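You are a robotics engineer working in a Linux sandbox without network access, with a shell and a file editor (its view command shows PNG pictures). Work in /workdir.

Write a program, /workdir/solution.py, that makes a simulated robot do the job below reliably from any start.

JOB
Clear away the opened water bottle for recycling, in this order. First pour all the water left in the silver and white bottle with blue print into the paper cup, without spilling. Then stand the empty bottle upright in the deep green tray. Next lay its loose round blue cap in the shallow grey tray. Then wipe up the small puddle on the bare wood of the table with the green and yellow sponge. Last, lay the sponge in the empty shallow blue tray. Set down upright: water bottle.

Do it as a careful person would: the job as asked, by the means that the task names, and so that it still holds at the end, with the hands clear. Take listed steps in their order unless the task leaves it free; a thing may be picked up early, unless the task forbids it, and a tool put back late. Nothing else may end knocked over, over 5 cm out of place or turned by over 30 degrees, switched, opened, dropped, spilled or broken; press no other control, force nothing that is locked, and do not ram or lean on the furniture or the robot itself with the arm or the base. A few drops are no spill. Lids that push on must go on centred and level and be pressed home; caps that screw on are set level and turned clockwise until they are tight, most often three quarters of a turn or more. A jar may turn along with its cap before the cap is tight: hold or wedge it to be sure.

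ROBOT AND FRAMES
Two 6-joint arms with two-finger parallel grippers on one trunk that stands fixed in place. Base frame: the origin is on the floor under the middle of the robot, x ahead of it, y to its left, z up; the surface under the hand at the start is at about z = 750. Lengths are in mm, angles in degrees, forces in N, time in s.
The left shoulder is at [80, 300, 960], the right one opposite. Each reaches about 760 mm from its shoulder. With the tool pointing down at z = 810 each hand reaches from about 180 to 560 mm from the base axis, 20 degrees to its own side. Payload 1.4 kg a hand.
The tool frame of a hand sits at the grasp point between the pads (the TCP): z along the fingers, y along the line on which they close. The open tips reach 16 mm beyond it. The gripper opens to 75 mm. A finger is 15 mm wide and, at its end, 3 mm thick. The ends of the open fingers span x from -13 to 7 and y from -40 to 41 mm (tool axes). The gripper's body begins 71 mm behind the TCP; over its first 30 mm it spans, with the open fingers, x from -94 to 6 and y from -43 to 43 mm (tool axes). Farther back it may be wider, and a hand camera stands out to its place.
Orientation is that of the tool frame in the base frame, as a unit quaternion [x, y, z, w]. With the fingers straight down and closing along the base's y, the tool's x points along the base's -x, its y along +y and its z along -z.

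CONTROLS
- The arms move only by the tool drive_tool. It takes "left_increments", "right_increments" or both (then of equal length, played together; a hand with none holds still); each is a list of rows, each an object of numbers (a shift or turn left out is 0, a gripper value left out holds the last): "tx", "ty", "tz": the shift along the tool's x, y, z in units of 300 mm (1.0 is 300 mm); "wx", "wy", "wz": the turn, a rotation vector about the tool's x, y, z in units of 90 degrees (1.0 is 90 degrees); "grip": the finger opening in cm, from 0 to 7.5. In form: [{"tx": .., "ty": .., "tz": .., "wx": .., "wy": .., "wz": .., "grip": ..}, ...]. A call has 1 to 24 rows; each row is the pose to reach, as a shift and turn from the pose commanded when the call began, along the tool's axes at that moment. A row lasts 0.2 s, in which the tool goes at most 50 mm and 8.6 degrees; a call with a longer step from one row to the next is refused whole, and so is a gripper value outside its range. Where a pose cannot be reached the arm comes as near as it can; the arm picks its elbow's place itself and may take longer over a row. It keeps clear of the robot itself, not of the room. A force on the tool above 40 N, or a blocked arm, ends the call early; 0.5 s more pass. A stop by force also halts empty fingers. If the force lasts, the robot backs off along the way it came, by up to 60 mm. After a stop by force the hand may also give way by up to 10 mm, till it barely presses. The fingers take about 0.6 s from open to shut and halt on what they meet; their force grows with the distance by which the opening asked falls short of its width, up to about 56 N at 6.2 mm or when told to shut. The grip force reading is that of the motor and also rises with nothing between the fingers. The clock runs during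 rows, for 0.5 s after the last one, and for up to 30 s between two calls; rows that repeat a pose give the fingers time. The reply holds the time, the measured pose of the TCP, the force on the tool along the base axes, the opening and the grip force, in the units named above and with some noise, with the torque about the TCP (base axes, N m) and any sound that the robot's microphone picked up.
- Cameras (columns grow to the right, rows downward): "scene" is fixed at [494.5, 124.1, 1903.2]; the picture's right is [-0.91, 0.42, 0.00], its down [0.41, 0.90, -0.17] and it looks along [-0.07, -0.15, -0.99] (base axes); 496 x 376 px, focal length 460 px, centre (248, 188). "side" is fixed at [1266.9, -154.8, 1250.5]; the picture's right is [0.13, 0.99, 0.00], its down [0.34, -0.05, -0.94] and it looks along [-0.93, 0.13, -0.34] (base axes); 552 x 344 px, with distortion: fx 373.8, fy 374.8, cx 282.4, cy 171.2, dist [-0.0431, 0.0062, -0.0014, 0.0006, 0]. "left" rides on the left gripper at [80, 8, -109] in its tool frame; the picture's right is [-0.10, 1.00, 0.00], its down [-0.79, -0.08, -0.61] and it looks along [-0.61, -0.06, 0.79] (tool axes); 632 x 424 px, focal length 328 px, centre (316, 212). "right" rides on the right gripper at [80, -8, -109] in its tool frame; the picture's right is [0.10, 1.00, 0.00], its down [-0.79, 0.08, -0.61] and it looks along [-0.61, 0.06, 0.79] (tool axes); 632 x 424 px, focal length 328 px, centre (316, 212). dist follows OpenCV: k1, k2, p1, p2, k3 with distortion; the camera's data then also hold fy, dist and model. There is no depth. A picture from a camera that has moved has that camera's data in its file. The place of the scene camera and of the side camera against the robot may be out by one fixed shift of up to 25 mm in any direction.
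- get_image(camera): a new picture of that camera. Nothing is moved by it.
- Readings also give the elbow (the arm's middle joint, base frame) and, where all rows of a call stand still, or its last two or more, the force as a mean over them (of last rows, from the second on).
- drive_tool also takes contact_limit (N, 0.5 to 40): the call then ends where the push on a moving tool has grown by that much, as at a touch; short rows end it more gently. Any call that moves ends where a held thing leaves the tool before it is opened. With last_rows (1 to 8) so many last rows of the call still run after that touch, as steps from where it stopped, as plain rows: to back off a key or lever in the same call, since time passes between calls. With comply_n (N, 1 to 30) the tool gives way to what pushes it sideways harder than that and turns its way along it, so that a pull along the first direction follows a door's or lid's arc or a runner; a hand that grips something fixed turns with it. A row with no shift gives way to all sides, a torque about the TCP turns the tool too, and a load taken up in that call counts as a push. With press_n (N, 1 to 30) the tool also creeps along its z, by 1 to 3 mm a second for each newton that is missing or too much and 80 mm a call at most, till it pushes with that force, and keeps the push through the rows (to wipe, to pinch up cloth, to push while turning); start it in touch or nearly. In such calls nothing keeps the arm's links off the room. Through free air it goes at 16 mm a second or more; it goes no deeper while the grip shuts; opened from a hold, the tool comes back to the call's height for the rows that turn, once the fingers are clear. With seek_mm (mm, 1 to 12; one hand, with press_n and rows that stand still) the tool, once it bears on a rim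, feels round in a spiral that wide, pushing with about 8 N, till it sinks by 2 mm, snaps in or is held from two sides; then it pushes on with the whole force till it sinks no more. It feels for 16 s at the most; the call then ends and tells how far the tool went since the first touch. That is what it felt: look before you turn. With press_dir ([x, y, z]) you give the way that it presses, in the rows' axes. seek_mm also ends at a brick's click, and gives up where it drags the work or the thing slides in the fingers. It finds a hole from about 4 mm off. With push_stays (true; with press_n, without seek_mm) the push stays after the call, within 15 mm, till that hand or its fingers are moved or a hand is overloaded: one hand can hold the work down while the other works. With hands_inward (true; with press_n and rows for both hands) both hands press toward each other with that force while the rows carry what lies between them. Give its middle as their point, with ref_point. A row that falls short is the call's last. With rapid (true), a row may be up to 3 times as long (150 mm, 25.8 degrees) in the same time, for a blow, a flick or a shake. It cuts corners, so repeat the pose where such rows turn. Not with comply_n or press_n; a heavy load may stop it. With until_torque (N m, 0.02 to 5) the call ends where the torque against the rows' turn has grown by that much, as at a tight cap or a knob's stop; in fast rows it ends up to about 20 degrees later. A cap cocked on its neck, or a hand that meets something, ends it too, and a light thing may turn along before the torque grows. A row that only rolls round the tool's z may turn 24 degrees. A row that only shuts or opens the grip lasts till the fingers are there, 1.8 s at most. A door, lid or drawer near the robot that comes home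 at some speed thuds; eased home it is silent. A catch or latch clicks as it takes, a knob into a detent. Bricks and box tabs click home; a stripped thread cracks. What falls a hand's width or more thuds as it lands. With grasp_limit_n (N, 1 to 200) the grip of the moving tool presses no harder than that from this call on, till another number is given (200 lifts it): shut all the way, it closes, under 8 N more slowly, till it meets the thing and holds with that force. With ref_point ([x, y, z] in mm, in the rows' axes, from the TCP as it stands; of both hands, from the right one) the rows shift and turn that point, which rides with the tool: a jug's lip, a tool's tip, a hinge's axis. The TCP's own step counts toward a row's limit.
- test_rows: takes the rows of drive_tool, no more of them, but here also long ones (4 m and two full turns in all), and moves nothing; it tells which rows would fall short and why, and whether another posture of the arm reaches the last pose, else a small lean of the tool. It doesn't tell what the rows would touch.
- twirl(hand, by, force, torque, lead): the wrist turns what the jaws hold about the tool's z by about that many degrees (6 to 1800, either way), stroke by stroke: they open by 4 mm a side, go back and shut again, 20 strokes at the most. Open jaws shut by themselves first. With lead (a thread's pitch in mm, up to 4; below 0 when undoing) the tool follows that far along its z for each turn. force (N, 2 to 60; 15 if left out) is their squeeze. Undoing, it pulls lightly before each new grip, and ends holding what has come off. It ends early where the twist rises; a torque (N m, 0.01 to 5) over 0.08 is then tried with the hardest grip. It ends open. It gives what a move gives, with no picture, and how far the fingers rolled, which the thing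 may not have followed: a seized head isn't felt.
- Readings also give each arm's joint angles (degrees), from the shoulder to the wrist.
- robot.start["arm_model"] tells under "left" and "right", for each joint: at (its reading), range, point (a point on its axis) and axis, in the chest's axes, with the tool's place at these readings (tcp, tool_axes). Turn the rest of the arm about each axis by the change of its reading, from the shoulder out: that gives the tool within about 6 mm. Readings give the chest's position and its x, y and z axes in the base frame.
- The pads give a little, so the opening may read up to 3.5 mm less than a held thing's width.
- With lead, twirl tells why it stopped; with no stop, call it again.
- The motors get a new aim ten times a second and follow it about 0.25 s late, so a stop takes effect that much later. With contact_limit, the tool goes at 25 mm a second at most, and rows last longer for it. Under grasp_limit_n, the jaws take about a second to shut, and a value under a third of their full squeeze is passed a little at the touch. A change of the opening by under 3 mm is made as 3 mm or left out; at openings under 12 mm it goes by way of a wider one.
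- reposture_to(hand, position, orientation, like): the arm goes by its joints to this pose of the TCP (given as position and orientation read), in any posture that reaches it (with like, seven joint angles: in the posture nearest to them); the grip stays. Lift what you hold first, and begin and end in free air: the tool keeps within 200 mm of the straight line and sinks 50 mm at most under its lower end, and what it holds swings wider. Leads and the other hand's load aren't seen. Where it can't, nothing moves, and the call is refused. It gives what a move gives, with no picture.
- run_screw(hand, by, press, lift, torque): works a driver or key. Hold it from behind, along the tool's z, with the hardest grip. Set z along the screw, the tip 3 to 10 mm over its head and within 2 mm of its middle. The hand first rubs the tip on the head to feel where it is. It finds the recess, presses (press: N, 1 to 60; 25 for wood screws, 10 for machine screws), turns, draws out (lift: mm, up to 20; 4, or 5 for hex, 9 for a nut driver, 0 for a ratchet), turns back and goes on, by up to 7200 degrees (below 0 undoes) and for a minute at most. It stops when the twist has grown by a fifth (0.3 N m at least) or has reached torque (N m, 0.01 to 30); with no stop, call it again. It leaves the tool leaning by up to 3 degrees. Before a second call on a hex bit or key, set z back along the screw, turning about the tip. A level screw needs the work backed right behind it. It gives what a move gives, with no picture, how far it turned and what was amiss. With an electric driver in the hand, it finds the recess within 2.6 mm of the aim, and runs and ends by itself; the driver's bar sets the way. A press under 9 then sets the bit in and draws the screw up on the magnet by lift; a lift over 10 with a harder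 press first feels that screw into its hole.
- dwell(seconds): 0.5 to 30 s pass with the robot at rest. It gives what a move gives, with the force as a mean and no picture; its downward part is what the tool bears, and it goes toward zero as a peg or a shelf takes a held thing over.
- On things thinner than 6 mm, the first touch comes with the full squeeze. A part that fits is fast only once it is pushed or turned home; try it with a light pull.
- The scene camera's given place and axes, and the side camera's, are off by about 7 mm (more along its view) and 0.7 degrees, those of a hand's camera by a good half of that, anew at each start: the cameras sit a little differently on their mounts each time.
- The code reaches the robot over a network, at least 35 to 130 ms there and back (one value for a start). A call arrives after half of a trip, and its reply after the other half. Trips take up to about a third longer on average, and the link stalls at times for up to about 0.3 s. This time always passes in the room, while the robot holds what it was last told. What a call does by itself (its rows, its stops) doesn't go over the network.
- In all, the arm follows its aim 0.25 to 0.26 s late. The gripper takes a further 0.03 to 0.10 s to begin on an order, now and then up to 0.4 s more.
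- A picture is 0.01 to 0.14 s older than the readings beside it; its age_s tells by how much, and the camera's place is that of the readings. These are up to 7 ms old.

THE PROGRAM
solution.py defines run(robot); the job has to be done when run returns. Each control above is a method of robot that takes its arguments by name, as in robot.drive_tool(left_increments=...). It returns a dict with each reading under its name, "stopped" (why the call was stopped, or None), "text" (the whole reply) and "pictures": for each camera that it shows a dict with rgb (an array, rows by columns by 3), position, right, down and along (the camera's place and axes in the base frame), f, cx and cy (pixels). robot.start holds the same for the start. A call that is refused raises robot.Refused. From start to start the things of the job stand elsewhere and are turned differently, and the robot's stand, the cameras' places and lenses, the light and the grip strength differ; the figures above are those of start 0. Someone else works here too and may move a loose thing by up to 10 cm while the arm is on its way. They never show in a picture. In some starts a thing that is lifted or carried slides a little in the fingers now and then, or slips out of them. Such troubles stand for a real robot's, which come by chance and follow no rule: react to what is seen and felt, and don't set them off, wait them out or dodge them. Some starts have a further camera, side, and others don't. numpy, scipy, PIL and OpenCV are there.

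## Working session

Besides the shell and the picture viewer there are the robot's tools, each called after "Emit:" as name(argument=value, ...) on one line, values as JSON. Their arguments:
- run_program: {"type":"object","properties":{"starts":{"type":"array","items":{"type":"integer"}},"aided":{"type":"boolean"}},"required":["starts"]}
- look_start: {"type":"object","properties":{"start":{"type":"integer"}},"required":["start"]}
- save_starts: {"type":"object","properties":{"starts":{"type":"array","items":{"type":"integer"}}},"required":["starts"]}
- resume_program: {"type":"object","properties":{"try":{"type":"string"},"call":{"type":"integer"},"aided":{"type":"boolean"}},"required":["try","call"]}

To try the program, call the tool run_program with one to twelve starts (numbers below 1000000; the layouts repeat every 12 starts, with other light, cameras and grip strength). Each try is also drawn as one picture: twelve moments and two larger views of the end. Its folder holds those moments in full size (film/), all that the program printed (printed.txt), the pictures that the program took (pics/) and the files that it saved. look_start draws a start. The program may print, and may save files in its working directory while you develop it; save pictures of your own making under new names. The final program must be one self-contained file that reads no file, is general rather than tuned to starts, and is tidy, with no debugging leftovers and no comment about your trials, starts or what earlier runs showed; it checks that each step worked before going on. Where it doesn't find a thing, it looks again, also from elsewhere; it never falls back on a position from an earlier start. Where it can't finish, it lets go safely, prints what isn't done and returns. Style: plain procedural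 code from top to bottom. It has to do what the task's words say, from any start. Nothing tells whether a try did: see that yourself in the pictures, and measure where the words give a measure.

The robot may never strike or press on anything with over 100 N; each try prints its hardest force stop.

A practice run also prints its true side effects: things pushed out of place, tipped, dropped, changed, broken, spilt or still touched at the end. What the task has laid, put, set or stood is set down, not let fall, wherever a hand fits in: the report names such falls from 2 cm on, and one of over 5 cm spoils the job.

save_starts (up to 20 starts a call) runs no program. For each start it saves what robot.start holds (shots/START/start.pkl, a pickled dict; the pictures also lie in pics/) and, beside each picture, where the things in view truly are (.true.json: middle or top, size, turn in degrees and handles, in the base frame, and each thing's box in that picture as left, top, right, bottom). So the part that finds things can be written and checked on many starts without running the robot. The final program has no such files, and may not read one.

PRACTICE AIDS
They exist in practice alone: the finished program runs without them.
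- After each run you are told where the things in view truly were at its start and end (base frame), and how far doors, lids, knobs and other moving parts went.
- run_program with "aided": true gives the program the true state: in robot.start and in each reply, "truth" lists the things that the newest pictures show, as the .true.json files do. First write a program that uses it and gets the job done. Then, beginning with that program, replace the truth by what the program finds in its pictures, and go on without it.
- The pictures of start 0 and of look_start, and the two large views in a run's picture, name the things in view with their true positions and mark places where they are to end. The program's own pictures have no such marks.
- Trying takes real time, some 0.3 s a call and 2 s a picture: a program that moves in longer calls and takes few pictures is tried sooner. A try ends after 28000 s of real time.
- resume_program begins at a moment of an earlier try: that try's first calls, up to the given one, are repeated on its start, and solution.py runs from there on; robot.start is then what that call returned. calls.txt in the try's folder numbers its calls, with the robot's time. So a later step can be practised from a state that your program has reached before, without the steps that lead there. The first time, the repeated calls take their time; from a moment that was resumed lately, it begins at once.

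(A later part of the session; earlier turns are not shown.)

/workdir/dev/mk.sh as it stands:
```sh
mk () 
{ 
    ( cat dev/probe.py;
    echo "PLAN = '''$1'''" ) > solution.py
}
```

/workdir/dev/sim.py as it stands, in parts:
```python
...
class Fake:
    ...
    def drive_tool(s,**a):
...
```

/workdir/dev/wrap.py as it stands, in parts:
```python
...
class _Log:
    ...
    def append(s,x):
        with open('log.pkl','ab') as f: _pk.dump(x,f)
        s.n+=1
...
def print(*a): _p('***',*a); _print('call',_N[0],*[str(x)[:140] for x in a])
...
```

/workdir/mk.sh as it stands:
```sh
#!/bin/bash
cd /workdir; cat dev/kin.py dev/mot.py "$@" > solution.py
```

Emit:
run_program(starts=[1000,1001,1002,1003,1004,1005,1006,1007,1008,1009,1010,1011], aided=true)

```text
start 1000: the program ran to its end; ended at 484 s after 454 calls; force stops 0; side effects: sponge was laid on the spill, not wiped over it; picture: runs/037_start1000/film.png
truly, at the start (base frame, mm): water can middle [513.0, 222.0, 840.0], turned -108.0 degrees; paper cup middle [526.0, 63.0, 806.0], turned 114.0 degrees; green dice tray top [453.0, 364.0, 752.0], turned 87.0 degrees; water can cap middle [410.0, 0.0, 758.0], turned -90.0 degrees; grey plate tray top [587.0, -300.0, 752.0], turned 3.0 degrees; sponge middle [407.0, -127.0, 766.0]; blue card tray top [443.0, -319.0, 752.0], turned -73.0 degrees; blue card tray middle [443.0, -319.0, 755.0], turned -163.0 degrees; green dice tray middle [453.0, 364.0, 764.0], turned -3.0 degrees; grey plate tray middle [587.0, -300.0, 756.0], turned -87.0 degrees; white charging plug middle [711.0, -335.0, 754.0], turned 90.0 degrees; chip card reader middle [700.0, -416.0, 771.0], turned -180.0 degrees; spray bottle trigger middle [410.0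, -638.0, 975.0], turned to -0.0 degrees (shut 0.0, open 20.0); rubber stamp middle [660.0, -530.0, 790.0], turned -90.0 degrees; laminated guide board middle [707.0, 430.0, 752.0], turned 180.0 degrees; round power plug middle [710.0, -135.0, 755.0], turned 90.0 degrees
truly, at the end (base frame, mm): water can middle [513.0, 222.0, 840.0], turned -108.0 degrees; paper cup middle [526.0, 63.0, 806.0], turned 114.0 degrees; green dice tray top [453.0, 364.0, 752.0], turned 87.0 degrees; water can cap middle [410.0, 0.0, 758.0], turned -90.0 degrees; grey plate tray top [587.0, -300.0, 752.0], turned 3.0 degrees; sponge middle [427.0, -361.0, 771.0]; blue card tray top [430.0, -363.0, 752.0], turned -70.0 degrees; blue card tray middle [430.0, -363.0, 755.0], turned -160.0 degrees; grey plate tray middle [587.0, -300.0, 756.0], turned -87.0 degrees; white charging plug middle [711.0, -335.0, 754.0], turned 90.0 degrees; chip card reader middle [700.0, -416.0, 771.0], turned -180.0 degrees; rubber stamp middle [660.0, -530.0, 790.0], turned -90.0 degrees; spray bottle trigger middle [410.0, -638.0, 975.0], turned to -0.0 degrees (shut 0.0, open 20.0); spray bottle middle [410.0, -675.0, 885.0], turned -90.0 degrees; round power plug middle [710.0, -135.0, 755.0], turned 90.0 degrees; white charging lead middle [822.0, -289.0, 753.0]
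truly, parts that move: spray bottle trigger turns from 0 (shut) to 20 (open) degrees: -0 at the start, -0 to -0 on the way, -0 at the end
new+0: [  1.6  -1.6 768. ]->[  0.3  -2.2 768. ] tray 0
new+6: [  0.3  -2.2 768. ]->[ -1.9   0.7 768. ] tray 0
new-6: [ -0.9   0.3 768. ]->[ -1.3  -0.6 768. ] tray 3
new+6: [ -2.6  -1.2 768. ]->[ -2.8   1.  768. ] tray 1
new-6: [  0.3  -2.2 768. ]->[  0.9  -3.5 768. ] tray 3
old+6: [ -2.5   2.  768. ]->[ -2.8   1.  768. ] tray 1
old-6: [ -3.5  -0.9 771. ]->[ -2.9  -2.1 771. ] tray 3

start 1001: the program ran to its end; ended at 201 s after 193 calls; force stops 0; side effects: sponge was laid on the spill, not wiped over it; picture: runs/037_start1001/film.png
truly, at the start (base frame, mm): water can middle [421.0, 177.0, 840.0], turned -29.0 degrees; paper cup middle [553.0, -1.0, 806.0], turned 1.0 degrees; green dice tray top [438.0, 396.0, 752.0], turned 45.0 degrees; water can cap middle [410.0, -50.0, 758.0], turned -90.0 degrees; grey plate tray top [600.0, -264.0, 752.0], turned 96.0 degrees; sponge middle [454.0, -245.0, 766.0]; blue card tray top [557.0, -401.0, 752.0], turned 88.0 degrees; green dice tray middle [438.0, 396.0, 764.0], turned -45.0 degrees; blue card tray middle [557.0, -401.0, 755.0], turned -2.0 degrees; grey plate tray middle [600.0, -264.0, 756.0], turned 6.0 degrees; laminated guide board middle [707.0, 380.0, 752.0], turned 180.0 degrees; white charging plug middle [711.0, -385.0, 754.0], turned 90.0 degrees; round power plug middle [710.0, -185.0, 755.0], turned 90.0 degrees; chip card reader middle [700.0, -466.0, 771.0], turned -180.0 degrees; spray bottle trigger middle [410.0, -688.0, 975.0], turned to -0.0 degrees (shut 0.0, open 20.0); rubber stamp middle [660.0, -580.0, 790.0], turned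 -90.0 degrees
truly, at the end (base frame, mm): water can middle [421.0, 177.0, 840.0], turned -29.0 degrees; paper cup middle [553.0, -1.0, 806.0], turned 1.0 degrees; green dice tray top [438.0, 396.0, 752.0], turned 45.0 degrees; water can cap middle [410.0, -50.0, 758.0], turned -90.0 degrees; grey plate tray top [600.0, -264.0, 752.0], turned 96.0 degrees; sponge middle [547.0, -382.0, 768.0]; blue card tray top [547.0, -383.0, 752.0], turned 86.0 degrees; blue card tray middle [547.0, -383.0, 755.0], turned -4.0 degrees; grey plate tray middle [600.0, -264.0, 756.0], turned 6.0 degrees; white charging plug middle [711.0, -385.0, 754.0], turned 90.0 degrees; chip card reader middle [700.0, -466.0, 771.0], turned -180.0 degrees; rubber stamp middle [660.0, -580.0, 790.0], turned -90.0 degrees; round power plug middle [710.0, -185.0, 755.0], turned 90.0 degrees; spray bottle trigger middle [410.0, -688.0, 975.0], turned to -0.0 degrees (shut 0.0, open 20.0); spray bottle middle [410.0, -725.0, 885.0], turned -90.0 degrees; white charging lead middle [822.0, -339.0, 753.0]
truly, parts that move: spray bottle trigger turns from 0 (shut) to 20 (open) degrees: -0 at the start, -0 to -0 on the way, -0 at the end
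call 159 _one: the sponge is not in the blue tray
call 162 _one: no room or reach to take the sponge
call 165 _one: no room or reach to take the sponge
call 168 _one: no room or reach to take the sponge
call 171 _one: no room or reach to take the sponge
call 174 _one: no room or reach to take the sponge
call 177 _one: no room or reach to take the sponge
call 180 _one: no room or reach to take the sponge
call 183 _one: no room or reach to take the sponge
call 186 _one: no room or reach to take the sponge
call 189 _one: no room or reach to take the sponge
call 192 _one: no room or reach to take the sponge
new+0: [ -0.   2. 768.]->[ -0.   2. 768.] tray 0
new+6: [  3.   3. 771.]->[  1.    0.1 768. ] tray 26

start 1002: the program ran to its end; ended at 444 s after 446 calls; force stops 0; side effects: sponge was laid on the spill, not wiped over it; picture: runs/037_start1002/film.png
truly, at the start (base frame, mm): water can middle [449.0, 90.0, 840.0], turned 64.0 degrees; paper cup middle [599.0, 23.0, 806.0], turned -50.0 degrees; green dice tray top [456.0, 302.0, 752.0], turned -177.0 degrees; water can cap middle [410.0, -100.0, 758.0], turned -90.0 degrees; grey plate tray top [594.0, -363.0, 752.0], turned 100.0 degrees; sponge middle [445.0, -260.0, 766.0]; blue card tray top [446.0, -433.0, 752.0], turned -144.0 degrees; green dice tray middle [456.0, 302.0, 764.0], turned 93.0 degrees; blue card tray middle [446.0, -433.0, 755.0], turned 127.0 degrees; grey plate tray middle [594.0, -363.0, 756.0], turned 10.0 degrees; laminated guide board middle [707.0, 330.0, 752.0], turned 180.0 degrees; round power plug middle [710.0, -235.0, 755.0], turned 90.0 degrees; white charging plug middle [711.0, -435.0, 754.0], turned 90.0 degrees; black touchscreen wallet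 middle [716.0, -137.0, 756.0], turned -169.0 degrees; chip card reader middle [700.0, -516.0, 771.0], turned -180.0 degrees; steel punching block middle [730.0, 520.0, 761.0], turned 180.0 degrees
truly, at the end (base frame, mm): water can middle [449.0, 90.0, 840.0], turned 64.0 degrees; paper cup middle [599.0, 23.0, 806.0], turned -50.0 degrees; green dice tray top [456.0, 302.0, 752.0], turned -177.0 degrees; water can cap middle [410.0, -100.0, 758.0], turned -90.0 degrees; grey plate tray top [594.0, -363.0, 752.0], turned 100.0 degrees; sponge middle [458.0, -403.0, 768.0]; blue card tray top [458.0, -400.0, 752.0], turned -146.0 degrees; blue card tray middle [458.0, -400.0, 755.0], turned 124.0 degrees; grey plate tray middle [594.0, -363.0, 756.0], turned 10.0 degrees; white charging plug middle [711.0, -435.0, 754.0], turned 90.0 degrees; chip card reader middle [700.0, -516.0, 771.0], turned -180.0 degrees; rubber stamp middle [660.0, -630.0, 790.0], turned -90.0 degrees; spray bottle middle [410.0, -775.0, 885.0], turned -90.0 degrees; round power plug middle [710.0, -235.0, 755.0], turned 90.0 degrees; white charging lead middle [822.0, -389.0, 753.0]; black touchscreen wallet middle [716.0, -137.0, 756.0], turned -169.0 degrees
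truly, parts that move: spray bottle trigger turns from 0 (shut) to 20 (open) degrees: -0 at the start, -0 to -0 on the way, -0 at the end
new+0: [  1.4   0.2 768. ]->[  1.4   0.2 768. ] tray 0
new+6: [ -1.2  -1.6 768. ]->[ -1.2  -1.6 768. ] tray 3
new-6: [ -0.8   0.6 768. ]->[ -1.3   3.4 768. ] tray 0
new+6: [ -1.4  -0.2 768. ]->[ -1.2  -1.6 768. ] tray 3
new-6: [ -0.2   1.4 768. ]->[ -1.3   3.4 768. ] tray 1
old+6: [  0.2  -1.4 768. ]->[  1.3  -3.4 768. ] tray 3
old-6: [  2.8   0.5 768. ]->[  1.7   2.5 768. ] tray 0

start 1003: the program ran to its end; ended at 402 s after 421 calls; force stops 0; side effects: sponge was laid on the spill, not wiped over it; picture: runs/037_start1003/film.png
truly, at the start (base frame, mm): water can middle [420.0, 127.0, 840.0], turned 170.0 degrees; paper cup middle [450.0, 21.0, 806.0], turned 162.0 degrees; green dice tray top [411.0, 397.0, 752.0], turned 131.0 degrees; water can cap middle [360.0, -50.0, 758.0], turned -90.0 degrees; grey plate tray top [540.0, -250.0, 752.0], turned 0.0 degrees; sponge middle [340.0, -156.0, 766.0]; blue card tray top [495.0, -380.0, 752.0], turned -178.0 degrees; green dice tray middle [411.0, 397.0, 764.0], turned 41.0 degrees; blue card tray middle [495.0, -380.0, 755.0], turned 92.0 degrees; grey plate tray middle [540.0, -250.0, 756.0], turned -90.0 degrees; laminated guide board middle [657.0, 380.0, 752.0], turned 180.0 degrees; white charging plug middle [661.0, -385.0, 754.0], turned 90.0 degrees; round power plug middle [660.0, -185.0, 755.0], turned 90.0 degrees; chip card reader middle [650.0, -466.0, 771.0], turned -180.0 degrees; touchscreen wallet side button middle [631.0, -57.0, 757.0], slid to -0.0 (shut 0.0, open 0.0); rubber stamp middle [610.0, -580.0, 790.0],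 turned -90.0 degrees
truly, at the end (base frame, mm): water can middle [420.0, 127.0, 840.0], turned 170.0 degrees; paper cup middle [450.0, 21.0, 806.0], turned 162.0 degrees; green dice tray top [411.0, 397.0, 752.0], turned 131.0 degrees; water can cap middle [360.0, -50.0, 758.0], turned -90.0 degrees; grey plate tray top [540.0, -250.0, 752.0], turned 0.0 degrees; sponge middle [518.0, -368.0, 771.0]; blue card tray top [516.0, -373.0, 752.0], turned -179.0 degrees; blue card tray middle [516.0, -373.0, 755.0], turned 91.0 degrees; grey plate tray middle [540.0, -250.0, 756.0], turned -90.0 degrees; white charging plug middle [661.0, -385.0, 754.0], turned 90.0 degrees; chip card reader middle [650.0, -466.0, 771.0], turned -180.0 degrees; rubber stamp middle [610.0, -580.0, 790.0], turned -90.0 degrees; round power plug middle [660.0, -185.0, 755.0], turned 90.0 degrees; white charging lead middle [772.0, -339.0, 753.0]; round power lead middle [772.0, -231.0, 753.0]; black touchscreen wallet middle [666.0, -87.0, 756.0], turned -169.0 degrees
truly, parts that move: touchscreen wallet side button slides from 0 (shut) to 0 (open) mm: -0 at the start, -0 to -0 on the way, -0 at the end; spray bottle trigger turns from 0 (shut) to 20 (open) degrees: -0 at the start, -0 to -0 on the way, -0 at the end
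new+0: [  1.  -1. 768.]->[  1.  -1. 768.] tray 0
new+6: [ -1.   0. 768.]->[  1.  -0. 768.] tray 2
new-6: [  1.9  -2.1 768. ]->[  2.   -1.1 768. ] tray 0
new+6: [  1.   -0.1 768. ]->[  2.  -1. 768.] tray 1
new-6: [ -1.   0. 768.]->[ -1.   0. 768.] tray 0
old+6: [ -0.   0. 768.]->[ -0.   0. 768.] tray 0
old-6: [ -1.   0. 768.]->[ -2.1  -5.  771. ] tray 0

start 1004: the program ran to its end; ended at 507 s after 452 calls; force stops 0; side effects: sponge was laid on the spill, not wiped over it; picture: runs/037_start1004/film.png
truly, at the start (base frame, mm): water can middle [482.0, 174.0, 840.0], turned 135.0 degrees; paper cup middle [545.0, 53.0, 806.0], turned 20.0 degrees; green dice tray top [534.0, 339.0, 752.0], turned -91.0 degrees; water can cap middle [410.0, 0.0, 758.0], turned -90.0 degrees; grey plate tray top [546.0, -197.0, 752.0], turned 11.0 degrees; sponge middle [384.0, -151.0, 766.0]; blue card tray top [448.0, -356.0, 752.0], turned -91.0 degrees; blue card tray middle [448.0, -356.0, 755.0], turned 179.0 degrees; green dice tray middle [534.0, 339.0, 764.0], turned 179.0 degrees; grey plate tray middle [546.0, -197.0, 756.0], turned -79.0 degrees; white charging plug middle [711.0, -335.0, 754.0], turned 90.0 degrees; chip card reader middle [700.0, -416.0, 771.0], turned -180.0 degrees; spray bottle trigger middle [410.0, -638.0, 975.0], turned to -0.0 degrees (shut 0.0, open 20.0); rubber stamp middle [660.0, -530.0, 790.0], turned -90.0 degrees; laminated guide board middle [707.0, 430.0, 752.0], turned 180.0 degrees; round power plug middle [710.0, -135.0, 755.0], turned 90.0 degrees
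truly, at the end (base frame, mm): water can middle [482.0, 174.0, 840.0], turned 135.0 degrees; paper cup middle [545.0, 53.0, 806.0], turned 20.0 degrees; green dice tray top [534.0, 339.0, 752.0], turned -91.0 degrees; water can cap middle [410.0, 0.0, 758.0], turned -90.0 degrees; grey plate tray top [546.0, -197.0, 752.0], turned 11.0 degrees; sponge middle [421.0, -397.0, 768.0]; blue card tray top [422.0, -399.0, 752.0], turned -89.0 degrees; blue card tray middle [422.0, -399.0, 755.0], turned -179.0 degrees; grey plate tray middle [546.0, -197.0, 756.0], turned -79.0 degrees; chip card reader middle [700.0, -416.0, 771.0], turned -180.0 degrees; rubber stamp middle [660.0, -530.0, 790.0], turned -90.0 degrees; white charging plug middle [711.0, -335.0, 754.0], turned 90.0 degrees; spray bottle trigger middle [410.0, -638.0, 975.0], turned to -0.0 degrees (shut 0.0, open 20.0); spray bottle middle [410.0, -675.0, 885.0], turned -90.0 degrees; round power plug middle [710.0, -135.0, 755.0], turned 90.0 degrees; ink pad middle [663.0, -665.0, 759.0], turned -90.0 degrees
truly, parts that move: spray bottle trigger turns from 0 (shut) to 20 (open) degrees: -0 at the start, -0 to -0 on the way, -0 at the end
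new+0: [  1.   0. 768.]->[  1.   0. 768.] tray 0
new+6: [ -2.   -0.1 768. ]->[ -2.1   1.9 768. ] tray 1
new-6: [ -1.1   0.9 768. ]->[ -1.9  -3.1 768. ] tray 1
new+6: [ -2.   0. 771.]->[ -2.   2. 768.] tray 1
new-6: [ -1.  -1. 768.]->[ -2.  -2. 768.] tray 3
old+6: [ -3.9   3.1 771. ]->[ -3.9   3.1 771. ] tray 3
old-6: [ -2.   0. 768.]->[ -2.  -1. 768.] tray 2

start 1005: the program ran to its end; ended at 453 s after 457 calls; force stops 0; side effects: sponge was laid on the spill, not wiped over it; picture: runs/037_start1005/film.png
truly, at the start (base frame, mm): water can middle [530.0, 165.0, 840.0], turned 99.0 degrees; paper cup middle [489.0, 0.0, 806.0], turned -21.0 degrees; green dice tray top [465.0, 326.0, 752.0], turned 26.0 degrees; water can cap middle [360.0, -50.0, 758.0], turned -90.0 degrees; grey plate tray top [542.0, -282.0, 752.0], turned -91.0 degrees; sponge middle [382.0, -209.0, 766.0]; blue card tray top [400.0, -425.0, 752.0], turned 105.0 degrees; green dice tray middle [465.0, 326.0, 764.0], turned -64.0 degrees; blue card tray middle [400.0, -425.0, 755.0], turned 15.0 degrees; grey plate tray middle [542.0, -282.0, 756.0], turned 179.0 degrees; laminated guide board middle [657.0, 380.0, 752.0], turned 180.0 degrees; white charging plug middle [661.0, -385.0, 754.0], turned 90.0 degrees; round power plug middle [660.0, -185.0, 755.0], turned 90.0 degrees; chip card reader middle [650.0, -466.0, 771.0], turned -180.0 degrees; touchscreen wallet side button middle [631.0, -57.0, 757.0], slid to -0.0 (shut 0.0, open 0.0); black touchscreen wallet middle [666.0, -87.0, 756.0], turned -169.0 degrees
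truly, at the end (base frame, mm): water can middle [530.0, 165.0, 840.0], turned 99.0 degrees; paper cup middle [489.0, 0.0, 806.0], turned -21.0 degrees; green dice tray top [465.0, 326.0, 752.0], turned 26.0 degrees; water can cap middle [360.0, -50.0, 758.0], turned -90.0 degrees; grey plate tray top [542.0, -282.0, 752.0], turned -91.0 degrees; sponge middle [378.0, -443.0, 768.0]; blue card tray top [380.0, -442.0, 752.0], turned 109.0 degrees; blue card tray middle [380.0, -442.0, 755.0], turned 19.0 degrees; grey plate tray middle [542.0, -282.0, 756.0], turned 179.0 degrees; chip card reader middle [650.0, -466.0, 771.0], turned -180.0 degrees; white charging plug middle [661.0, -385.0, 754.0], turned 90.0 degrees; rubber stamp middle [610.0, -580.0, 790.0], turned -90.0 degrees; spray bottle trigger middle [360.0, -688.0, 975.0], turned to -0.0 degrees (shut 0.0, open 20.0); spray bottle middle [360.0, -725.0, 885.0], turned -90.0 degrees; round power plug middle [660.0, -185.0, 755.0], turned 90.0 degrees; ink pad middle [613.0, -715.0, 759.0], turned -90.0 degrees
truly, parts that move: touchscreen wallet side button slides from 0 (shut) to 0 (open) mm: -0 at the start, -0 to -0 on the way, -0 at the end; spray bottle trigger turns from 0 (shut) to 20 (open) degrees: -0 at the start, -0 to -0 on the way, -0 at the end
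new+0: [  0.5   1.9 768. ]->[  0.5   1.9 768. ] tray 0
new+6: [  2.9  -0.8 771. ]->[  1.7  -1.5 768. ] tray 13
new-6: [  1.2   0.7 768. ]->[  0.5   1.9 768. ] tray 2
new+6: [ -0.3  -1.  768. ]->[  2.4  -2.7 768. ] tray 2
new-6: [  2.2   0.4 768. ]->[  1.8   2.6 768. ] tray 5
old+6: [  0.6   1.9 768. ]->[  0.3   1.  768. ] tray 0
old-6: [ -1.    0.3 768. ]->[ -0.3   2.2 768. ] tray 1

start 1006: the program ran to its end; ended at 475 s after 466 calls; force stops 0; side effects: none; picture: runs/037_start1006/film.png
truly, at the start (base frame, mm): water can middle [555.0, 178.0, 840.0], turned 90.0 degrees; paper cup middle [499.0, 67.0, 806.0], turned -18.0 degrees; green dice tray top [439.0, 357.0, 752.0], turned 99.0 degrees; water can cap middle [410.0, 0.0, 758.0], turned -90.0 degrees; grey plate tray top [590.0, -200.0, 752.0], turned 0.0 degrees; sponge middle [405.0, -127.0, 766.0]; blue card tray top [449.0, -270.0, 752.0], turned 68.0 degrees; blue card tray middle [449.0, -270.0, 755.0], turned -22.0 degrees; green dice tray middle [439.0, 357.0, 764.0], turned 9.0 degrees; grey plate tray middle [590.0, -200.0, 756.0], turned -90.0 degrees; white charging plug middle [711.0, -335.0, 754.0], turned 90.0 degrees; chip card reader middle [700.0, -416.0, 771.0], turned -180.0 degrees; spray bottle trigger middle [410.0, -638.0, 975.0], turned to -0.0 degrees (shut 0.0, open 20.0); laminated guide board middle [707.0, 430.0, 752.0], turned 180.0 degrees; rubber stamp middle [660.0, -530.0, 790.0], turned -90.0 degrees; round power plug middle [710.0, -135.0, 755.0], turned 90.0 degrees
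truly, at the end (base frame, mm): water can middle [555.0, 178.0, 840.0], turned 90.0 degrees; paper cup middle [499.0, 67.0, 806.0], turned -18.0 degrees; green dice tray top [439.0, 357.0, 752.0], turned 99.0 degrees; water can cap middle [410.0, 0.0, 758.0], turned -90.0 degrees; grey plate tray top [590.0, -200.0, 752.0], turned 0.0 degrees; sponge middle [465.0, -234.0, 768.0]; blue card tray top [464.0, -233.0, 752.0], turned 64.0 degrees; blue card tray middle [464.0, -233.0, 755.0], turned -26.0 degrees; grey plate tray middle [590.0, -200.0, 756.0], turned -90.0 degrees; white charging plug middle [711.0, -335.0, 754.0], turned 90.0 degrees; chip card reader middle [700.0, -416.0, 771.0], turned -180.0 degrees; round power plug middle [710.0, -135.0, 755.0], turned 90.0 degrees; rubber stamp middle [660.0, -530.0, 790.0], turned -90.0 degrees; black touchscreen wallet middle [716.0, -37.0, 756.0], turned -169.0 degrees; white charging lead middle [822.0, -289.0, 753.0]; spray bottle trigger middle [410.0, -638.0, 975.0], turned to -0.0 degrees (shut 0.0, open 20.0)
truly, parts that move: spray bottle trigger turns from 0 (shut) to 20 (open) degrees: -0 at the start, -0 to -0 on the way, -0 at the end
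new+0: [ -0.9  -0.4 768. ]->[ -0.9  -0.4 768. ] tray 0
new+6: [ -0.4   0.9 768. ]->[ -0.8   1.8 768. ] tray 3
new-6: [ -3.6  -1.7 771. ]->[ -3.7  -3.9 771. ] tray 4
new+6: [  0.4  -0.9 768. ]->[  0.5   1.3 768. ] tray 1
new-6: [ -1.9  -3.1 768. ]->[ -1.9  -3.1 768. ] tray 4
old+6: [  0.5   1.3 768. ]->[  0.1   2.2 768. ] tray 1
old-6: [ -1.3   0.5 768. ]->[ -0.5  -1.3 768. ] tray 0

start 1007: the program ran to its end; ended at 448 s after 447 calls; force stops 0; side effects: sponge was laid on the spill, not wiped over it; picture: runs/037_start1007/film.png
truly, at the start (base frame, mm): water can middle [546.0, 230.0, 840.0], turned -78.0 degrees; paper cup middle [511.0, 108.0, 806.0], turned 11.0 degrees; green dice tray top [419.0, 439.0, 752.0], turned -137.0 degrees; water can cap middle [360.0, 0.0, 758.0], turned -90.0 degrees; grey plate tray top [548.0, -220.0, 752.0], turned 2.0 degrees; sponge middle [354.0, -125.0, 766.0]; blue card tray top [385.0, -329.0, 752.0], turned -169.0 degrees; blue card tray middle [385.0, -329.0, 755.0], turned 102.0 degrees; green dice tray middle [419.0, 439.0, 764.0], turned 133.0 degrees; grey plate tray middle [548.0, -220.0, 756.0], turned -88.0 degrees; white charging plug middle [661.0, -335.0, 754.0], turned 90.0 degrees; chip card reader middle [650.0, -416.0, 771.0], turned -180.0 degrees; laminated guide board middle [657.0, 430.0, 752.0], turned 180.0 degrees; rubber stamp middle [610.0, -530.0, 790.0], turned -90.0 degrees; round power plug middle [660.0, -135.0, 755.0], turned 90.0 degrees; spray bottle middle [360.0, -675.0, 885.0], turned -90.0 degrees
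truly, at the end (base frame, mm): water can middle [546.0, 230.0, 840.0], turned -78.0 degrees; paper cup middle [511.0, 108.0, 806.0], turned 11.0 degrees; green dice tray top [419.0, 439.0, 752.0], turned -137.0 degrees; water can cap middle [360.0, 0.0, 758.0], turned -90.0 degrees; grey plate tray top [548.0, -220.0, 752.0], turned 2.0 degrees; sponge middle [417.0, -315.0, 768.0]; blue card tray top [417.0, -313.0, 752.0], turned -165.0 degrees; blue card tray middle [417.0, -313.0, 755.0], turned 105.0 degrees; grey plate tray middle [548.0, -220.0, 756.0], turned -88.0 degrees; green dice tray middle [419.0, 439.0, 764.0], turned 133.0 degrees; white charging plug middle [661.0, -335.0, 754.0], turned 90.0 degrees; chip card reader middle [650.0, -416.0, 771.0], turned -180.0 degrees; rubber stamp middle [610.0, -530.0, 790.0], turned -90.0 degrees; round power plug middle [660.0, -135.0, 755.0], turned 90.0 degrees; spray bottle middle [360.0, -675.0, 885.0], turned -90.0 degrees; white charging lead middle [772.0, -289.0, 753.0]
truly, parts that move: spray bottle trigger turns from 0 (shut) to 20 (open) degrees: -0 at the start, -0 to -0 on the way, -0 at the end
new+0: [  2.7  -1.6 768. ]->[  2.7  -1.6 768. ] tray 0
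new+6: [  0.2   1.  768. ]->[  1.   -0.2 768. ] tray 1
new-6: [ -0.2  -1.  768. ]->[ -0.   0. 768.] tray 0
new+6: [  1.7  -1.4 768. ]->[  2.5  -2.6 768. ] tray 3
new-6: [ -0.   0. 768.]->[  0.4   1.9 768. ] tray 0
old+6: [ -0.   0. 768.]->[ -0.4  -1.9 768. ] tray 0
old-6: [  1.5   1.7 768. ]->[  0.5   1.9 768. ] tray 0

start 1008: the program ran to its end; ended at 421 s after 429 calls; force stops 0; side effects: none; picture: runs/037_start1008/film.png
truly, at the start (base frame, mm): water can middle [579.0, 146.0, 840.0], turned -147.0 degrees; paper cup middle [475.0, 46.0, 806.0], turned -175.0 degrees; green dice tray top [531.0, 292.0, 752.0], turned -11.0 degrees; water can cap middle [410.0, -100.0, 758.0], turned -90.0 degrees; grey plate tray top [599.0, -306.0, 752.0], turned -94.0 degrees; sponge middle [390.0, -242.0, 766.0]; blue card tray top [421.0, -358.0, 752.0], turned 177.0 degrees; blue card tray middle [421.0, -358.0, 755.0], turned 87.0 degrees; green dice tray middle [531.0, 292.0, 764.0], turned -101.0 degrees; grey plate tray middle [599.0, -306.0, 756.0], turned 176.0 degrees; round power plug middle [710.0, -235.0, 755.0], turned 90.0 degrees; laminated guide board middle [707.0, 330.0, 752.0], turned 180.0 degrees; touchscreen wallet side button middle [681.0, -107.0, 757.0], slid to -0.0 (shut 0.0, open 0.0); white charging plug middle [711.0, -435.0, 754.0], turned 90.0 degrees; black touchscreen wallet middle [716.0, -137.0, 756.0], turned -169.0 degrees; chip card reader middle [700.0, -516.0, 771.0], turned -180.0 degrees
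truly, at the end (base frame, mm): water can middle [579.0, 146.0, 840.0], turned -147.0 degrees; paper cup middle [475.0, 46.0, 806.0], turned -175.0 degrees; green dice tray top [531.0, 292.0, 752.0], turned -11.0 degrees; water can cap middle [410.0, -100.0, 758.0], turned -90.0 degrees; grey plate tray top [599.0, -306.0, 752.0], turned -94.0 degrees; sponge middle [436.0, -348.0, 768.0]; blue card tray top [439.0, -350.0, 752.0], turned 177.0 degrees; blue card tray middle [439.0, -350.0, 755.0], turned 87.0 degrees; grey plate tray middle [599.0, -306.0, 756.0], turned 176.0 degrees; white charging plug middle [711.0, -435.0, 754.0], turned 90.0 degrees; round power plug middle [710.0, -235.0, 755.0], turned 90.0 degrees; chip card reader middle [700.0, -516.0, 771.0], turned -180.0 degrees; rubber stamp middle [660.0, -630.0, 790.0], turned -90.0 degrees; black touchscreen wallet middle [716.0, -137.0, 756.0], turned -169.0 degrees; spray bottle middle [410.0, -775.0, 885.0], turned -90.0 degrees; white charging lead middle [822.0, -389.0, 753.0]
truly, parts that move: touchscreen wallet side button slides from 0 (shut) to 0 (open) mm: -0 at the start, -0 to -0 on the way, -0 at the end; spray bottle trigger turns from 0 (shut) to 20 (open) degrees: -0 at the start, -0 to -0 on the way, -0 at the end
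new+0: [ -1.  -0. 768.]->[ -1.  -0. 768.] tray 0
new+6: [  0.  -0. 768.]->[  1.  -1. 768.] tray 0
new-6: [ -0.   1. 768.]->[  0.9   2.  768. ] tray 0
new+6: [  2.    0.1 768. ]->[  3.    0.2 768. ] tray 13
new-6: [  0.  -0. 768.]->[  1.    0.1 768. ] tray 0
old+6: [  3.9   1.2 772. ]->[  4.    0.2 772. ] tray 0
old-6: [  2.1  -1.9 771. ]->[  3.1  -1.8 768. ] tray 0

start 1009: the program ran to its end; ended at 450 s after 462 calls; force stops 0; side effects: none; picture: runs/037_start1009/film.png
truly, at the start (base frame, mm): water can middle [443.0, 144.0, 840.0], turned 125.0 degrees; paper cup middle [579.0, 118.0, 806.0], turned -88.0 degrees; green dice tray top [485.0, 362.0, 752.0], turned -92.0 degrees; water can cap middle [410.0, 0.0, 758.0], turned -90.0 degrees; grey plate tray top [596.0, -233.0, 752.0], turned 97.0 degrees; sponge middle [393.0, -96.0, 766.0]; blue card tray top [464.0, -269.0, 752.0], turned -126.0 degrees; blue card tray middle [464.0, -269.0, 755.0], turned 144.0 degrees; green dice tray middle [485.0, 362.0, 764.0], turned 178.0 degrees; grey plate tray middle [596.0, -233.0, 756.0], turned 7.0 degrees; white charging plug middle [711.0, -335.0, 754.0], turned 90.0 degrees; chip card reader middle [700.0, -416.0, 771.0], turned -180.0 degrees; spray bottle trigger middle [410.0, -638.0, 975.0], turned to -0.0 degrees (shut 0.0, open 20.0); laminated guide board middle [707.0, 430.0, 752.0], turned 180.0 degrees; rubber stamp middle [660.0, -530.0, 790.0], turned -90.0 degrees; round power plug middle [710.0, -135.0, 755.0], turned 90.0 degrees
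truly, at the end (base frame, mm): water can middle [443.0, 144.0, 840.0], turned 125.0 degrees; paper cup middle [579.0, 118.0, 806.0], turned -88.0 degrees; green dice tray top [485.0, 362.0, 752.0], turned -92.0 degrees; water can cap middle [410.0, 0.0, 758.0], turned -90.0 degrees; grey plate tray top [596.0, -233.0, 752.0], turned 97.0 degrees; sponge middle [471.0, -236.0, 768.0]; blue card tray top [471.0, -233.0, 752.0], turned -130.0 degrees; blue card tray middle [471.0, -233.0, 755.0], turned 140.0 degrees; grey plate tray middle [596.0, -233.0, 756.0], turned 7.0 degrees; white charging plug middle [711.0, -335.0, 754.0], turned 90.0 degrees; chip card reader middle [700.0, -416.0, 771.0], turned -180.0 degrees; round power plug middle [710.0, -135.0, 755.0], turned 90.0 degrees; rubber stamp middle [660.0, -530.0, 790.0], turned -90.0 degrees; black touchscreen wallet middle [716.0, -37.0, 756.0], turned -169.0 degrees; white charging lead middle [822.0, -289.0, 753.0]; spray bottle trigger middle [410.0, -638.0, 975.0], turned to -0.0 degrees (shut 0.0, open 20.0)
truly, parts that move: spray bottle trigger turns from 0 (shut) to 20 (open) degrees: -0 at the start, -0 to -0 on the way, -0 at the end
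new+0: [  1.2  -1.6 768. ]->[ -0.4  -2.8 768. ] tray 4
new+6: [  0.9  -3.  768. ]->[  0.6  -0.8 768. ] tray 15
new-6: [ -0.   0. 768.]->[ -0.3   3.6 768. ] tray 2
new+6: [  1.2  -1.6 768. ]->[  1.2  -2.9 768. ] tray 5
new-6: [  5.1   1.7 772. ]->[  4.6   3.9 772. ] tray 2
old+6: [  3.8   3.2 771. ]->[  4.9  -1.1 772. ] tray 1
old-6: [  2.2   0.5 768. ]->[  2.3   1.9 768. ] tray 0

start 1010: the program ran to its end; ended at 513 s after 461 calls; force stops 0; side effects: card tray was pushed out of place; sponge was laid on the spill, not wiped over it; picture: runs/037_start1010/film.png
truly, at the start (base frame, mm): water can middle [547.0, 147.0, 840.0], turned 50.0 degrees; paper cup middle [507.0, -10.0, 806.0], turned 90.0 degrees; green dice tray top [447.0, 283.0, 752.0], turned 178.0 degrees; water can cap middle [360.0, -50.0, 758.0], turned -90.0 degrees; grey plate tray top [540.0, -250.0, 752.0], turned 0.0 degrees; sponge middle [374.0, -151.0, 766.0]; blue card tray top [379.0, -327.0, 752.0], turned -88.0 degrees; blue card tray middle [379.0, -327.0, 755.0], turned -178.0 degrees; green dice tray middle [447.0, 283.0, 764.0], turned 88.0 degrees; grey plate tray middle [540.0, -250.0, 756.0], turned -90.0 degrees; laminated guide board middle [657.0, 380.0, 752.0], turned 180.0 degrees; white charging plug middle [661.0, -385.0, 754.0], turned 90.0 degrees; round power plug middle [660.0, -185.0, 755.0], turned 90.0 degrees; chip card reader middle [650.0, -466.0, 771.0], turned -180.0 degrees; touchscreen wallet side button middle [631.0, -57.0, 757.0], slid to -0.0 (shut 0.0, open 0.0); rubber stamp middle [610.0, -580.0, 790.0], turned -90.0 degrees
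truly, at the end (base frame, mm): water can middle [547.0, 147.0, 840.0], turned 50.0 degrees; paper cup middle [507.0, -10.0, 806.0], turned 90.0 degrees; green dice tray top [447.0, 283.0, 752.0], turned 178.0 degrees; water can cap middle [360.0, -50.0, 758.0], turned -90.0 degrees; grey plate tray top [540.0, -250.0, 752.0], turned 0.0 degrees; sponge middle [353.0, -375.0, 768.0]; blue card tray top [355.0, -376.0, 752.0], turned -84.0 degrees; blue card tray middle [355.0, -376.0, 755.0], turned -174.0 degrees; grey plate tray middle [540.0, -250.0, 756.0], turned -90.0 degrees; white charging plug middle [661.0, -385.0, 754.0], turned 90.0 degrees; chip card reader middle [650.0, -466.0, 771.0], turned -180.0 degrees; round power plug middle [660.0, -185.0, 755.0], turned 90.0 degrees; rubber stamp middle [610.0, -580.0, 790.0], turned -90.0 degrees; spray bottle trigger middle [360.0, -688.0, 975.0], turned to -0.0 degrees (shut 0.0, open 20.0); spray bottle middle [360.0, -725.0, 885.0], turned -90.0 degrees; black touchscreen wallet middle [666.0, -87.0, 756.0], turned -169.0 degrees
truly, parts that move: touchscreen wallet side button slides from 0 (shut) to 0 (open) mm: -0 at the start, -0 to -0 on the way, -0 at the end; spray bottle trigger turns from 0 (shut) to 20 (open) degrees: -0 at the start, -0 to -0 on the way, -0 at the end
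new+0: [ -0.  -1. 768.]->[ -0.  -1. 768.] tray 0
new+6: [ -3.    0.2 771. ]->[ -3.    1.1 768. ] tray 3
new-6: [ -0.  -1. 768.]->[ -0.1  -2.  768. ] tray 1
new+6: [ -1.9   2.1 771. ]->[ -2.9   3.1 768. ] tray 2
new-6: [  2.  -0. 768.]->[ -0.1  -2.  768. ] tray 3
old+6: [ -3.    0.3 771. ]->[ -1.7   3.2 771. ] tray 0
old-6: [ -1.    0.1 768. ]->[ -1.2  -1.9 768. ] tray 3

start 1011: the program ran to its end; ended at 412 s after 438 calls; force stops 0; side effects: none; picture: runs/037_start1011/film.png
truly, at the start (base frame, mm): water can middle [442.0, 3.0, 840.0], turned -13.0 degrees; paper cup middle [594.0, -19.0, 806.0], turned 27.0 degrees; green dice tray top [459.0, 250.0, 752.0], turned -83.0 degrees; water can cap middle [410.0, -100.0, 758.0], turned -90.0 degrees; grey plate tray top [590.0, -300.0, 752.0], turned 0.0 degrees; sponge middle [430.0, -201.0, 766.0]; blue card tray top [416.0, -355.0, 752.0], turned 10.0 degrees; blue card tray middle [416.0, -355.0, 755.0], turned -80.0 degrees; green dice tray middle [459.0, 250.0, 764.0], turned -173.0 degrees; grey plate tray middle [590.0, -300.0, 756.0], turned -90.0 degrees; laminated guide board middle [707.0, 330.0, 752.0], turned 180.0 degrees; round power plug middle [710.0, -235.0, 755.0], turned 90.0 degrees; black touchscreen wallet middle [716.0, -137.0, 756.0], turned -169.0 degrees; chip card reader middle [700.0, -516.0, 771.0], turned -180.0 degrees; steel punching block middle [730.0, 520.0, 761.0], turned 180.0 degrees; centre punch tip middle [673.0, 595.0, 758.0], slid to -0.0 (shut 0.0, open 12.0)
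truly, at the end (base frame, mm): water can middle [442.0, 3.0, 840.0], turned -13.0 degrees; paper cup middle [594.0, -19.0, 806.0], turned 27.0 degrees; green dice tray top [459.0, 250.0, 752.0], turned -83.0 degrees; water can cap middle [410.0, -100.0, 758.0], turned -90.0 degrees; grey plate tray top [590.0, -300.0, 752.0], turned 0.0 degrees; sponge middle [448.0, -339.0, 768.0]; blue card tray top [448.0, -338.0, 752.0], turned 10.0 degrees; blue card tray middle [448.0, -338.0, 755.0], turned -80.0 degrees; grey plate tray middle [590.0, -300.0, 756.0], turned -90.0 degrees; white charging plug middle [711.0, -435.0, 754.0], turned 90.0 degrees; round power plug middle [710.0, -235.0, 755.0], turned 90.0 degrees; chip card reader middle [700.0, -516.0, 771.0], turned -180.0 degrees; black touchscreen wallet middle [716.0, -137.0, 756.0], turned -169.0 degrees; rubber stamp middle [660.0, -630.0, 790.0], turned -90.0 degrees; spray bottle trigger middle [410.0, -738.0, 975.0], turned to -0.0 degrees (shut 0.0, open 20.0); white charging lead middle [822.0, -389.0, 753.0]
truly, parts that move: centre punch tip slides from 0 (shut) to 12 (open) mm: -0 at the start, -0 to -0 on the way, -0 at the end; spray bottle trigger turns from 0 (shut) to 20 (open) degrees: -0 at the start, -0 to -0 on the way, -0 at the end
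new+0: [ -2.6   2.5 768. ]->[ -2.6   2.5 768. ] tray 0
new+6: [ -2.    0.4 768. ]->[ -2.8   1.5 768. ] tray 4
new-6: [  0.   0. 768.]->[ -1.2  -0.8 768. ] tray 0
new+6: [  0.   0. 768.]->[ -0.8   1.1 768. ] tray 2
new-6: [ -1.    0.2 768. ]->[ -2.    0.3 768. ] tray 0
old+6: [  2.   -0.3 768. ]->[  1.1   0.8 768. ] tray 1
old-6: [ -0.2  -1.  768. ]->[ -0.2  -1.  768. ] tray 0
```

```bash
cd /workdir && cat > dev/probe.py <<'EOF'
import numpy as np
from scipy.spatial.transform import Rotation
def run(robot):
    N = [robot.start]; OUT = []
    p0 = np.array(N[0]['right_position']); R0 = Rotation.from_quat(N[0]['right_orientation']).as_matrix()
    U = np.array([0, 0, 1.]); f = np.cross(R0[:, 1], U); f /= np.linalg.norm(f); y = np.cross(U, f)
    loc = lambda v: np.round([v @ f, v @ y, v[2]]).astype(int).tolist()
    T0 = []
    def show(tag=''):
        r = robot.get_image(camera='right'); T = {t['name']: np.array(t['centre']) for t in r.get('truth', []) if 'centre' in t}
        if not T0: T0.append(T['blue card tray'] * [1, 1, 0])
        print(tag, 'hand', loc(np.array(N[0]['right_position']) - p0), *[(k[:4], loc(T[k] - T0[0])) for k in ('sponge', 'blue card tray') if k in T])
    def go(a, b, c, n=1, times=1):
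        p = p0 + a * f + b * y + c * U
        for _ in range(times):
            R = Rotation.from_quat(N[0]['right_orientation']).as_matrix(); d = (p - np.array(N[0]['right_position'])) @ R / 300
            w = Rotation.from_matrix(R.T @ R0).as_rotvec() / (np.pi / 2)
            N[0] = robot.drive_tool(right_increments=[dict(zip(('tx','ty','tz','wx','wy','wz'), (np.r_[d, w]*k/n).tolist())) for k in range(1, n+1)])
    def grip(w):
        N[0] = robot.drive_tool(right_increments=[{'grip': w / 10}]*2, grasp_limit_n=200)
    show('held')
    exec(PLAN, {**globals(), **locals()})
EOF
. dev/mk.sh; mk "
grip(75)
for dx in (-30,-20,-10,20,10,0):
    go(dx,0,1,3,2); go(dx,0,12); show('dx %d pushed'%dx); go(dx,0,18); go(dx,0,24); show('   risen'); go(dx,0,12); go(dx,0,6); go(dx,0,0)
"
```

```text
(no output)
```

Emit:
resume_program(try="030_start1006", call=309, aided=true)

```text
start 1006: the program ran to its end; ended at 452 s after 62 calls; force stops 0; side effects: sponge is still touched; picture: runs/038_start1006/film.png
truly, at the start (base frame, mm): water can middle [555.0, 178.0, 840.0], turned 90.0 degrees; paper cup middle [499.0, 67.0, 806.0], turned -18.0 degrees; green dice tray top [439.0, 357.0, 752.0], turned 99.0 degrees; water can cap middle [410.0, 0.0, 758.0], turned -90.0 degrees; grey plate tray top [590.0, -200.0, 752.0], turned 0.0 degrees; sponge middle [405.0, -127.0, 766.0]; blue card tray top [449.0, -270.0, 752.0], turned 68.0 degrees; blue card tray middle [449.0, -270.0, 755.0], turned -22.0 degrees; green dice tray middle [439.0, 357.0, 764.0], turned 9.0 degrees; grey plate tray middle [590.0, -200.0, 756.0], turned -90.0 degrees; white charging plug middle [711.0, -335.0, 754.0], turned 90.0 degrees; chip card reader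 middle [700.0, -416.0, 771.0], turned -180.0 degrees; spray bottle trigger middle [410.0, -638.0, 975.0], turned to -0.0 degrees (shut 0.0, open 20.0); laminated guide board middle [707.0, 430.0, 752.0], turned 180.0 degrees; rubber stamp middle [660.0, -530.0, 790.0], turned -90.0 degrees; round power plug middle [710.0, -135.0, 755.0], turned 90.0 degrees
truly, at the end (base frame, mm): water can middle [437.0, 352.0, 842.0], turned 122.0 degrees; paper cup middle [499.0, 67.0, 806.0], turned -18.0 degrees; green dice tray top [439.0, 357.0, 752.0], turned 99.0 degrees; water can cap middle [592.0, -199.0, 760.0], turned -120.0 degrees; grey plate tray top [590.0, -200.0, 752.0], turned 0.0 degrees; sponge middle [443.0, -260.0, 779.0]; blue card tray top [449.0, -264.0, 752.0], turned 69.0 degrees; blue card tray middle [449.0, -264.0, 755.0], turned -21.0 degrees; grey plate tray middle [590.0, -200.0, 756.0], turned -90.0 degrees; white charging plug middle [711.0, -335.0, 754.0], turned 90.0 degrees; chip card reader middle [700.0, -416.0, 771.0], turned -180.0 degrees; round power plug middle [710.0, -135.0, 755.0], turned 90.0 degrees; rubber stamp middle [660.0, -530.0, 790.0], turned -90.0 degrees; black touchscreen wallet middle [716.0, -37.0, 756.0], turned -169.0 degrees; white charging lead middle [822.0, -289.0, 753.0]; round power lead middle [822.0, -181.0, 753.0]
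truly, parts that move: spray bottle trigger turns from 0 (shut) to 20 (open) degrees: -0 at the start, -0 to -0 on the way, -0 at the end
held hand [0, 0, 0] ('spon', [1, 0, 770]) ('blue', [0, 0, 755])
dx -30 pushed hand [-32, 4, 9] ('spon', [1, 0, 768]) ('blue', [0, 0, 755])
   risen hand [-29, -1, 23] ('spon', [1, 0, 768]) ('blue', [0, 0, 755])
dx -20 pushed hand [-21, 2, 6] ('spon', [1, 0, 768]) ('blue', [0, 0, 755])
   risen hand [-21, 0, 24] ('spon', [1, 0, 768]) ('blue', [0, 0, 755])
dx -10 pushed hand [-11, 2, 5] ('spon', [1, 0, 768]) ('blue', [0, 0, 755])
   risen hand [-10, 1, 23] ('spon', [1, 0, 768]) ('blue', [0, 0, 755])
dx 20 pushed hand [20, 1, 6] ('spon', [9, 1, 768]) ('blue', [7, 2, 755])
   risen hand [19, 1, 24] ('spon', [9, 1, 768]) ('blue', [7, 2, 755])
dx 10 pushed hand [7, 2, 9] ('spon', [3, 1, 783]) ('blue', [8, -5, 755])
   risen hand [11, -2, 26] ('spon', [5, -9, 774]) ('blue', [8, -5, 755])
dx 0 pushed hand [-3, 5, 6] ('spon', [2, 1, 771]) ('blue', [2, 2, 755])
   risen hand [0, 0, 23] ('spon', [2, 1, 771]) ('blue', [2, 2, 755])
```

```bash
cd /workdir && . dev/mk.sh; mk "
grip(75)
for dx in (-35,-25,-15,-6,0):
    go(dx,0,1,3,2); go(dx,0,6); go(dx,5,6); show('dx %d pushed'%dx); go(dx,4,12); show('   12'); go(dx,3,18); show('   18'); go(dx,2,24); show('   24'); go(dx,2,34); show('   34'); go(-65,0,34,3); go(-65,0,1,3); go(-62,0,1,1,2)
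"
```

```text
(no output)
```

Emit:
resume_program(try="030_start1006", call=309, aided=true)

```text
start 1006: the program ran to its end; ended at 466 s after 87 calls; force stops 0; side effects: none; picture: runs/039_start1006/film.png
truly, at the start (base frame, mm): water can middle [555.0, 178.0, 840.0], turned 90.0 degrees; paper cup middle [499.0, 67.0, 806.0], turned -18.0 degrees; green dice tray top [439.0, 357.0, 752.0], turned 99.0 degrees; water can cap middle [410.0, 0.0, 758.0], turned -90.0 degrees; grey plate tray top [590.0, -200.0, 752.0], turned 0.0 degrees; sponge middle [405.0, -127.0, 766.0]; blue card tray top [449.0, -270.0, 752.0], turned 68.0 degrees; blue card tray middle [449.0, -270.0, 755.0], turned -22.0 degrees; green dice tray middle [439.0, 357.0, 764.0], turned 9.0 degrees; grey plate tray middle [590.0, -200.0, 756.0], turned -90.0 degrees; white charging plug middle [711.0, -335.0, 754.0], turned 90.0 degrees; chip card reader middle [700.0, -416.0, 771.0], turned -180.0 degrees; spray bottle trigger middle [410.0, -638.0, 975.0], turned to -0.0 degrees (shut 0.0, open 20.0); laminated guide board middle [707.0, 430.0, 752.0], turned 180.0 degrees; rubber stamp middle [660.0, -530.0, 790.0], turned -90.0 degrees; round power plug middle [710.0, -135.0, 755.0], turned 90.0 degrees
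truly, at the end (base frame, mm): water can middle [437.0, 352.0, 842.0], turned 122.0 degrees; paper cup middle [499.0, 67.0, 806.0], turned -18.0 degrees; green dice tray top [439.0, 357.0, 752.0], turned 99.0 degrees; water can cap middle [592.0, -199.0, 760.0], turned -120.0 degrees; grey plate tray top [590.0, -200.0, 752.0], turned 0.0 degrees; sponge middle [449.0, -266.0, 768.0]; blue card tray top [450.0, -267.0, 752.0], turned 67.0 degrees; blue card tray middle [450.0, -267.0, 755.0], turned -23.0 degrees; grey plate tray middle [590.0, -200.0, 756.0], turned -90.0 degrees; white charging plug middle [711.0, -335.0, 754.0], turned 90.0 degrees; chip card reader middle [700.0, -416.0, 771.0], turned -180.0 degrees; rubber stamp middle [660.0, -530.0, 790.0], turned -90.0 degrees; round power plug middle [710.0, -135.0, 755.0], turned 90.0 degrees; spray bottle middle [410.0, -675.0, 885.0], turned -90.0 degrees; spray bottle trigger middle [410.0, -638.0, 975.0], turned to -0.0 degrees (shut 0.0, open 20.0); white charging lead middle [822.0, -289.0, 753.0]
truly, parts that move: spray bottle trigger turns from 0 (shut) to 20 (open) degrees: -0 at the start, -0 to -0 on the way, -0 at the end
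held hand [0, 0, 0] ('spon', [1, 0, 770]) ('blue', [0, 0, 755])
dx -35 pushed hand [-36, 5, 6] ('spon', [1, 0, 768]) ('blue', [0, 0, 755])
   12 hand [-36, 6, 10] ('spon', [1, 0, 768]) ('blue', [0, 0, 755])
   18 hand [-36, 5, 17] ('spon', [1, 0, 768]) ('blue', [0, 0, 755])
   24 hand [-35, 1, 25] ('spon', [1, 0, 768]) ('blue', [0, 0, 755])
   34 hand [-36, 3, 34] ('spon', [1, 0, 768]) ('blue', [0, 0, 755])
dx -25 pushed hand [-25, 3, 6] ('spon', [1, 0, 768]) ('blue', [0, 0, 755])
   12 hand [-27, 7, 9] ('spon', [0, 1, 768]) ('blue', [0, 0, 755])
   18 hand [-25, 2, 18] ('spon', [0, 1, 768]) ('blue', [0, 0, 755])
   24 hand [-25, 2, 25] ('spon', [0, 1, 768]) ('blue', [0, 0, 755])
   34 hand [-24, 4, 34] ('spon', [0, 1, 768]) ('blue', [0, 0, 755])
dx -15 pushed hand [-14, 0, 8] ('spon', [0, 1, 768]) ('blue', [0, 0, 755])
   12 hand [-15, 3, 12] ('spon', [0, 1, 768]) ('blue', [0, 0, 755])
   18 hand [-17, 6, 16] ('spon', [0, 1, 768]) ('blue', [0, 0, 755])
   24 hand [-15, 5, 22] ('spon', [0, 1, 768]) ('blue', [0, 0, 755])
   34 hand [-15, 1, 34] ('spon', [0, 1, 768]) ('blue', [0, 0, 755])
dx -6 pushed hand [-5, 4, 6] ('spon', [1, 0, 768]) ('blue', [0, 0, 755])
   12 hand [-6, 6, 11] ('spon', [1, 0, 768]) ('blue', [0, 0, 755])
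   18 hand [-6, 5, 16] ('spon', [1, 0, 768]) ('blue', [0, 0, 755])
   24 hand [-6, 1, 26] ('spon', [1, 0, 768]) ('blue', [0, 0, 755])
   34 hand [-6, 3, 33] ('spon', [1, 0, 768]) ('blue', [0, 0, 755])
dx 0 pushed hand [1, 3, 5] ('spon', [1, 0, 768]) ('blue', [0, 0, 755])
   12 hand [0, 4, 12] ('spon', [1, 0, 768]) ('blue', [0, 0, 755])
   18 hand [-3, 7, 15] ('spon', [0, 1, 768]) ('blue', [0, 0, 755])
   24 hand [1, 3, 23] ('spon', [0, 1, 768]) ('blue', [0, 0, 755])
   34 hand [0, 2, 33] ('spon', [0, 1, 768]) ('blue', [0, 0, 755])
```

```bash
cd /workdir && . dev/mk.sh; mk "
grip(75); show('open')
go(-12,0,1,2); show('slid')
for h in (12,18,24,36): go(-12,0,h); show(h)
"
```

```text
(no output)
```

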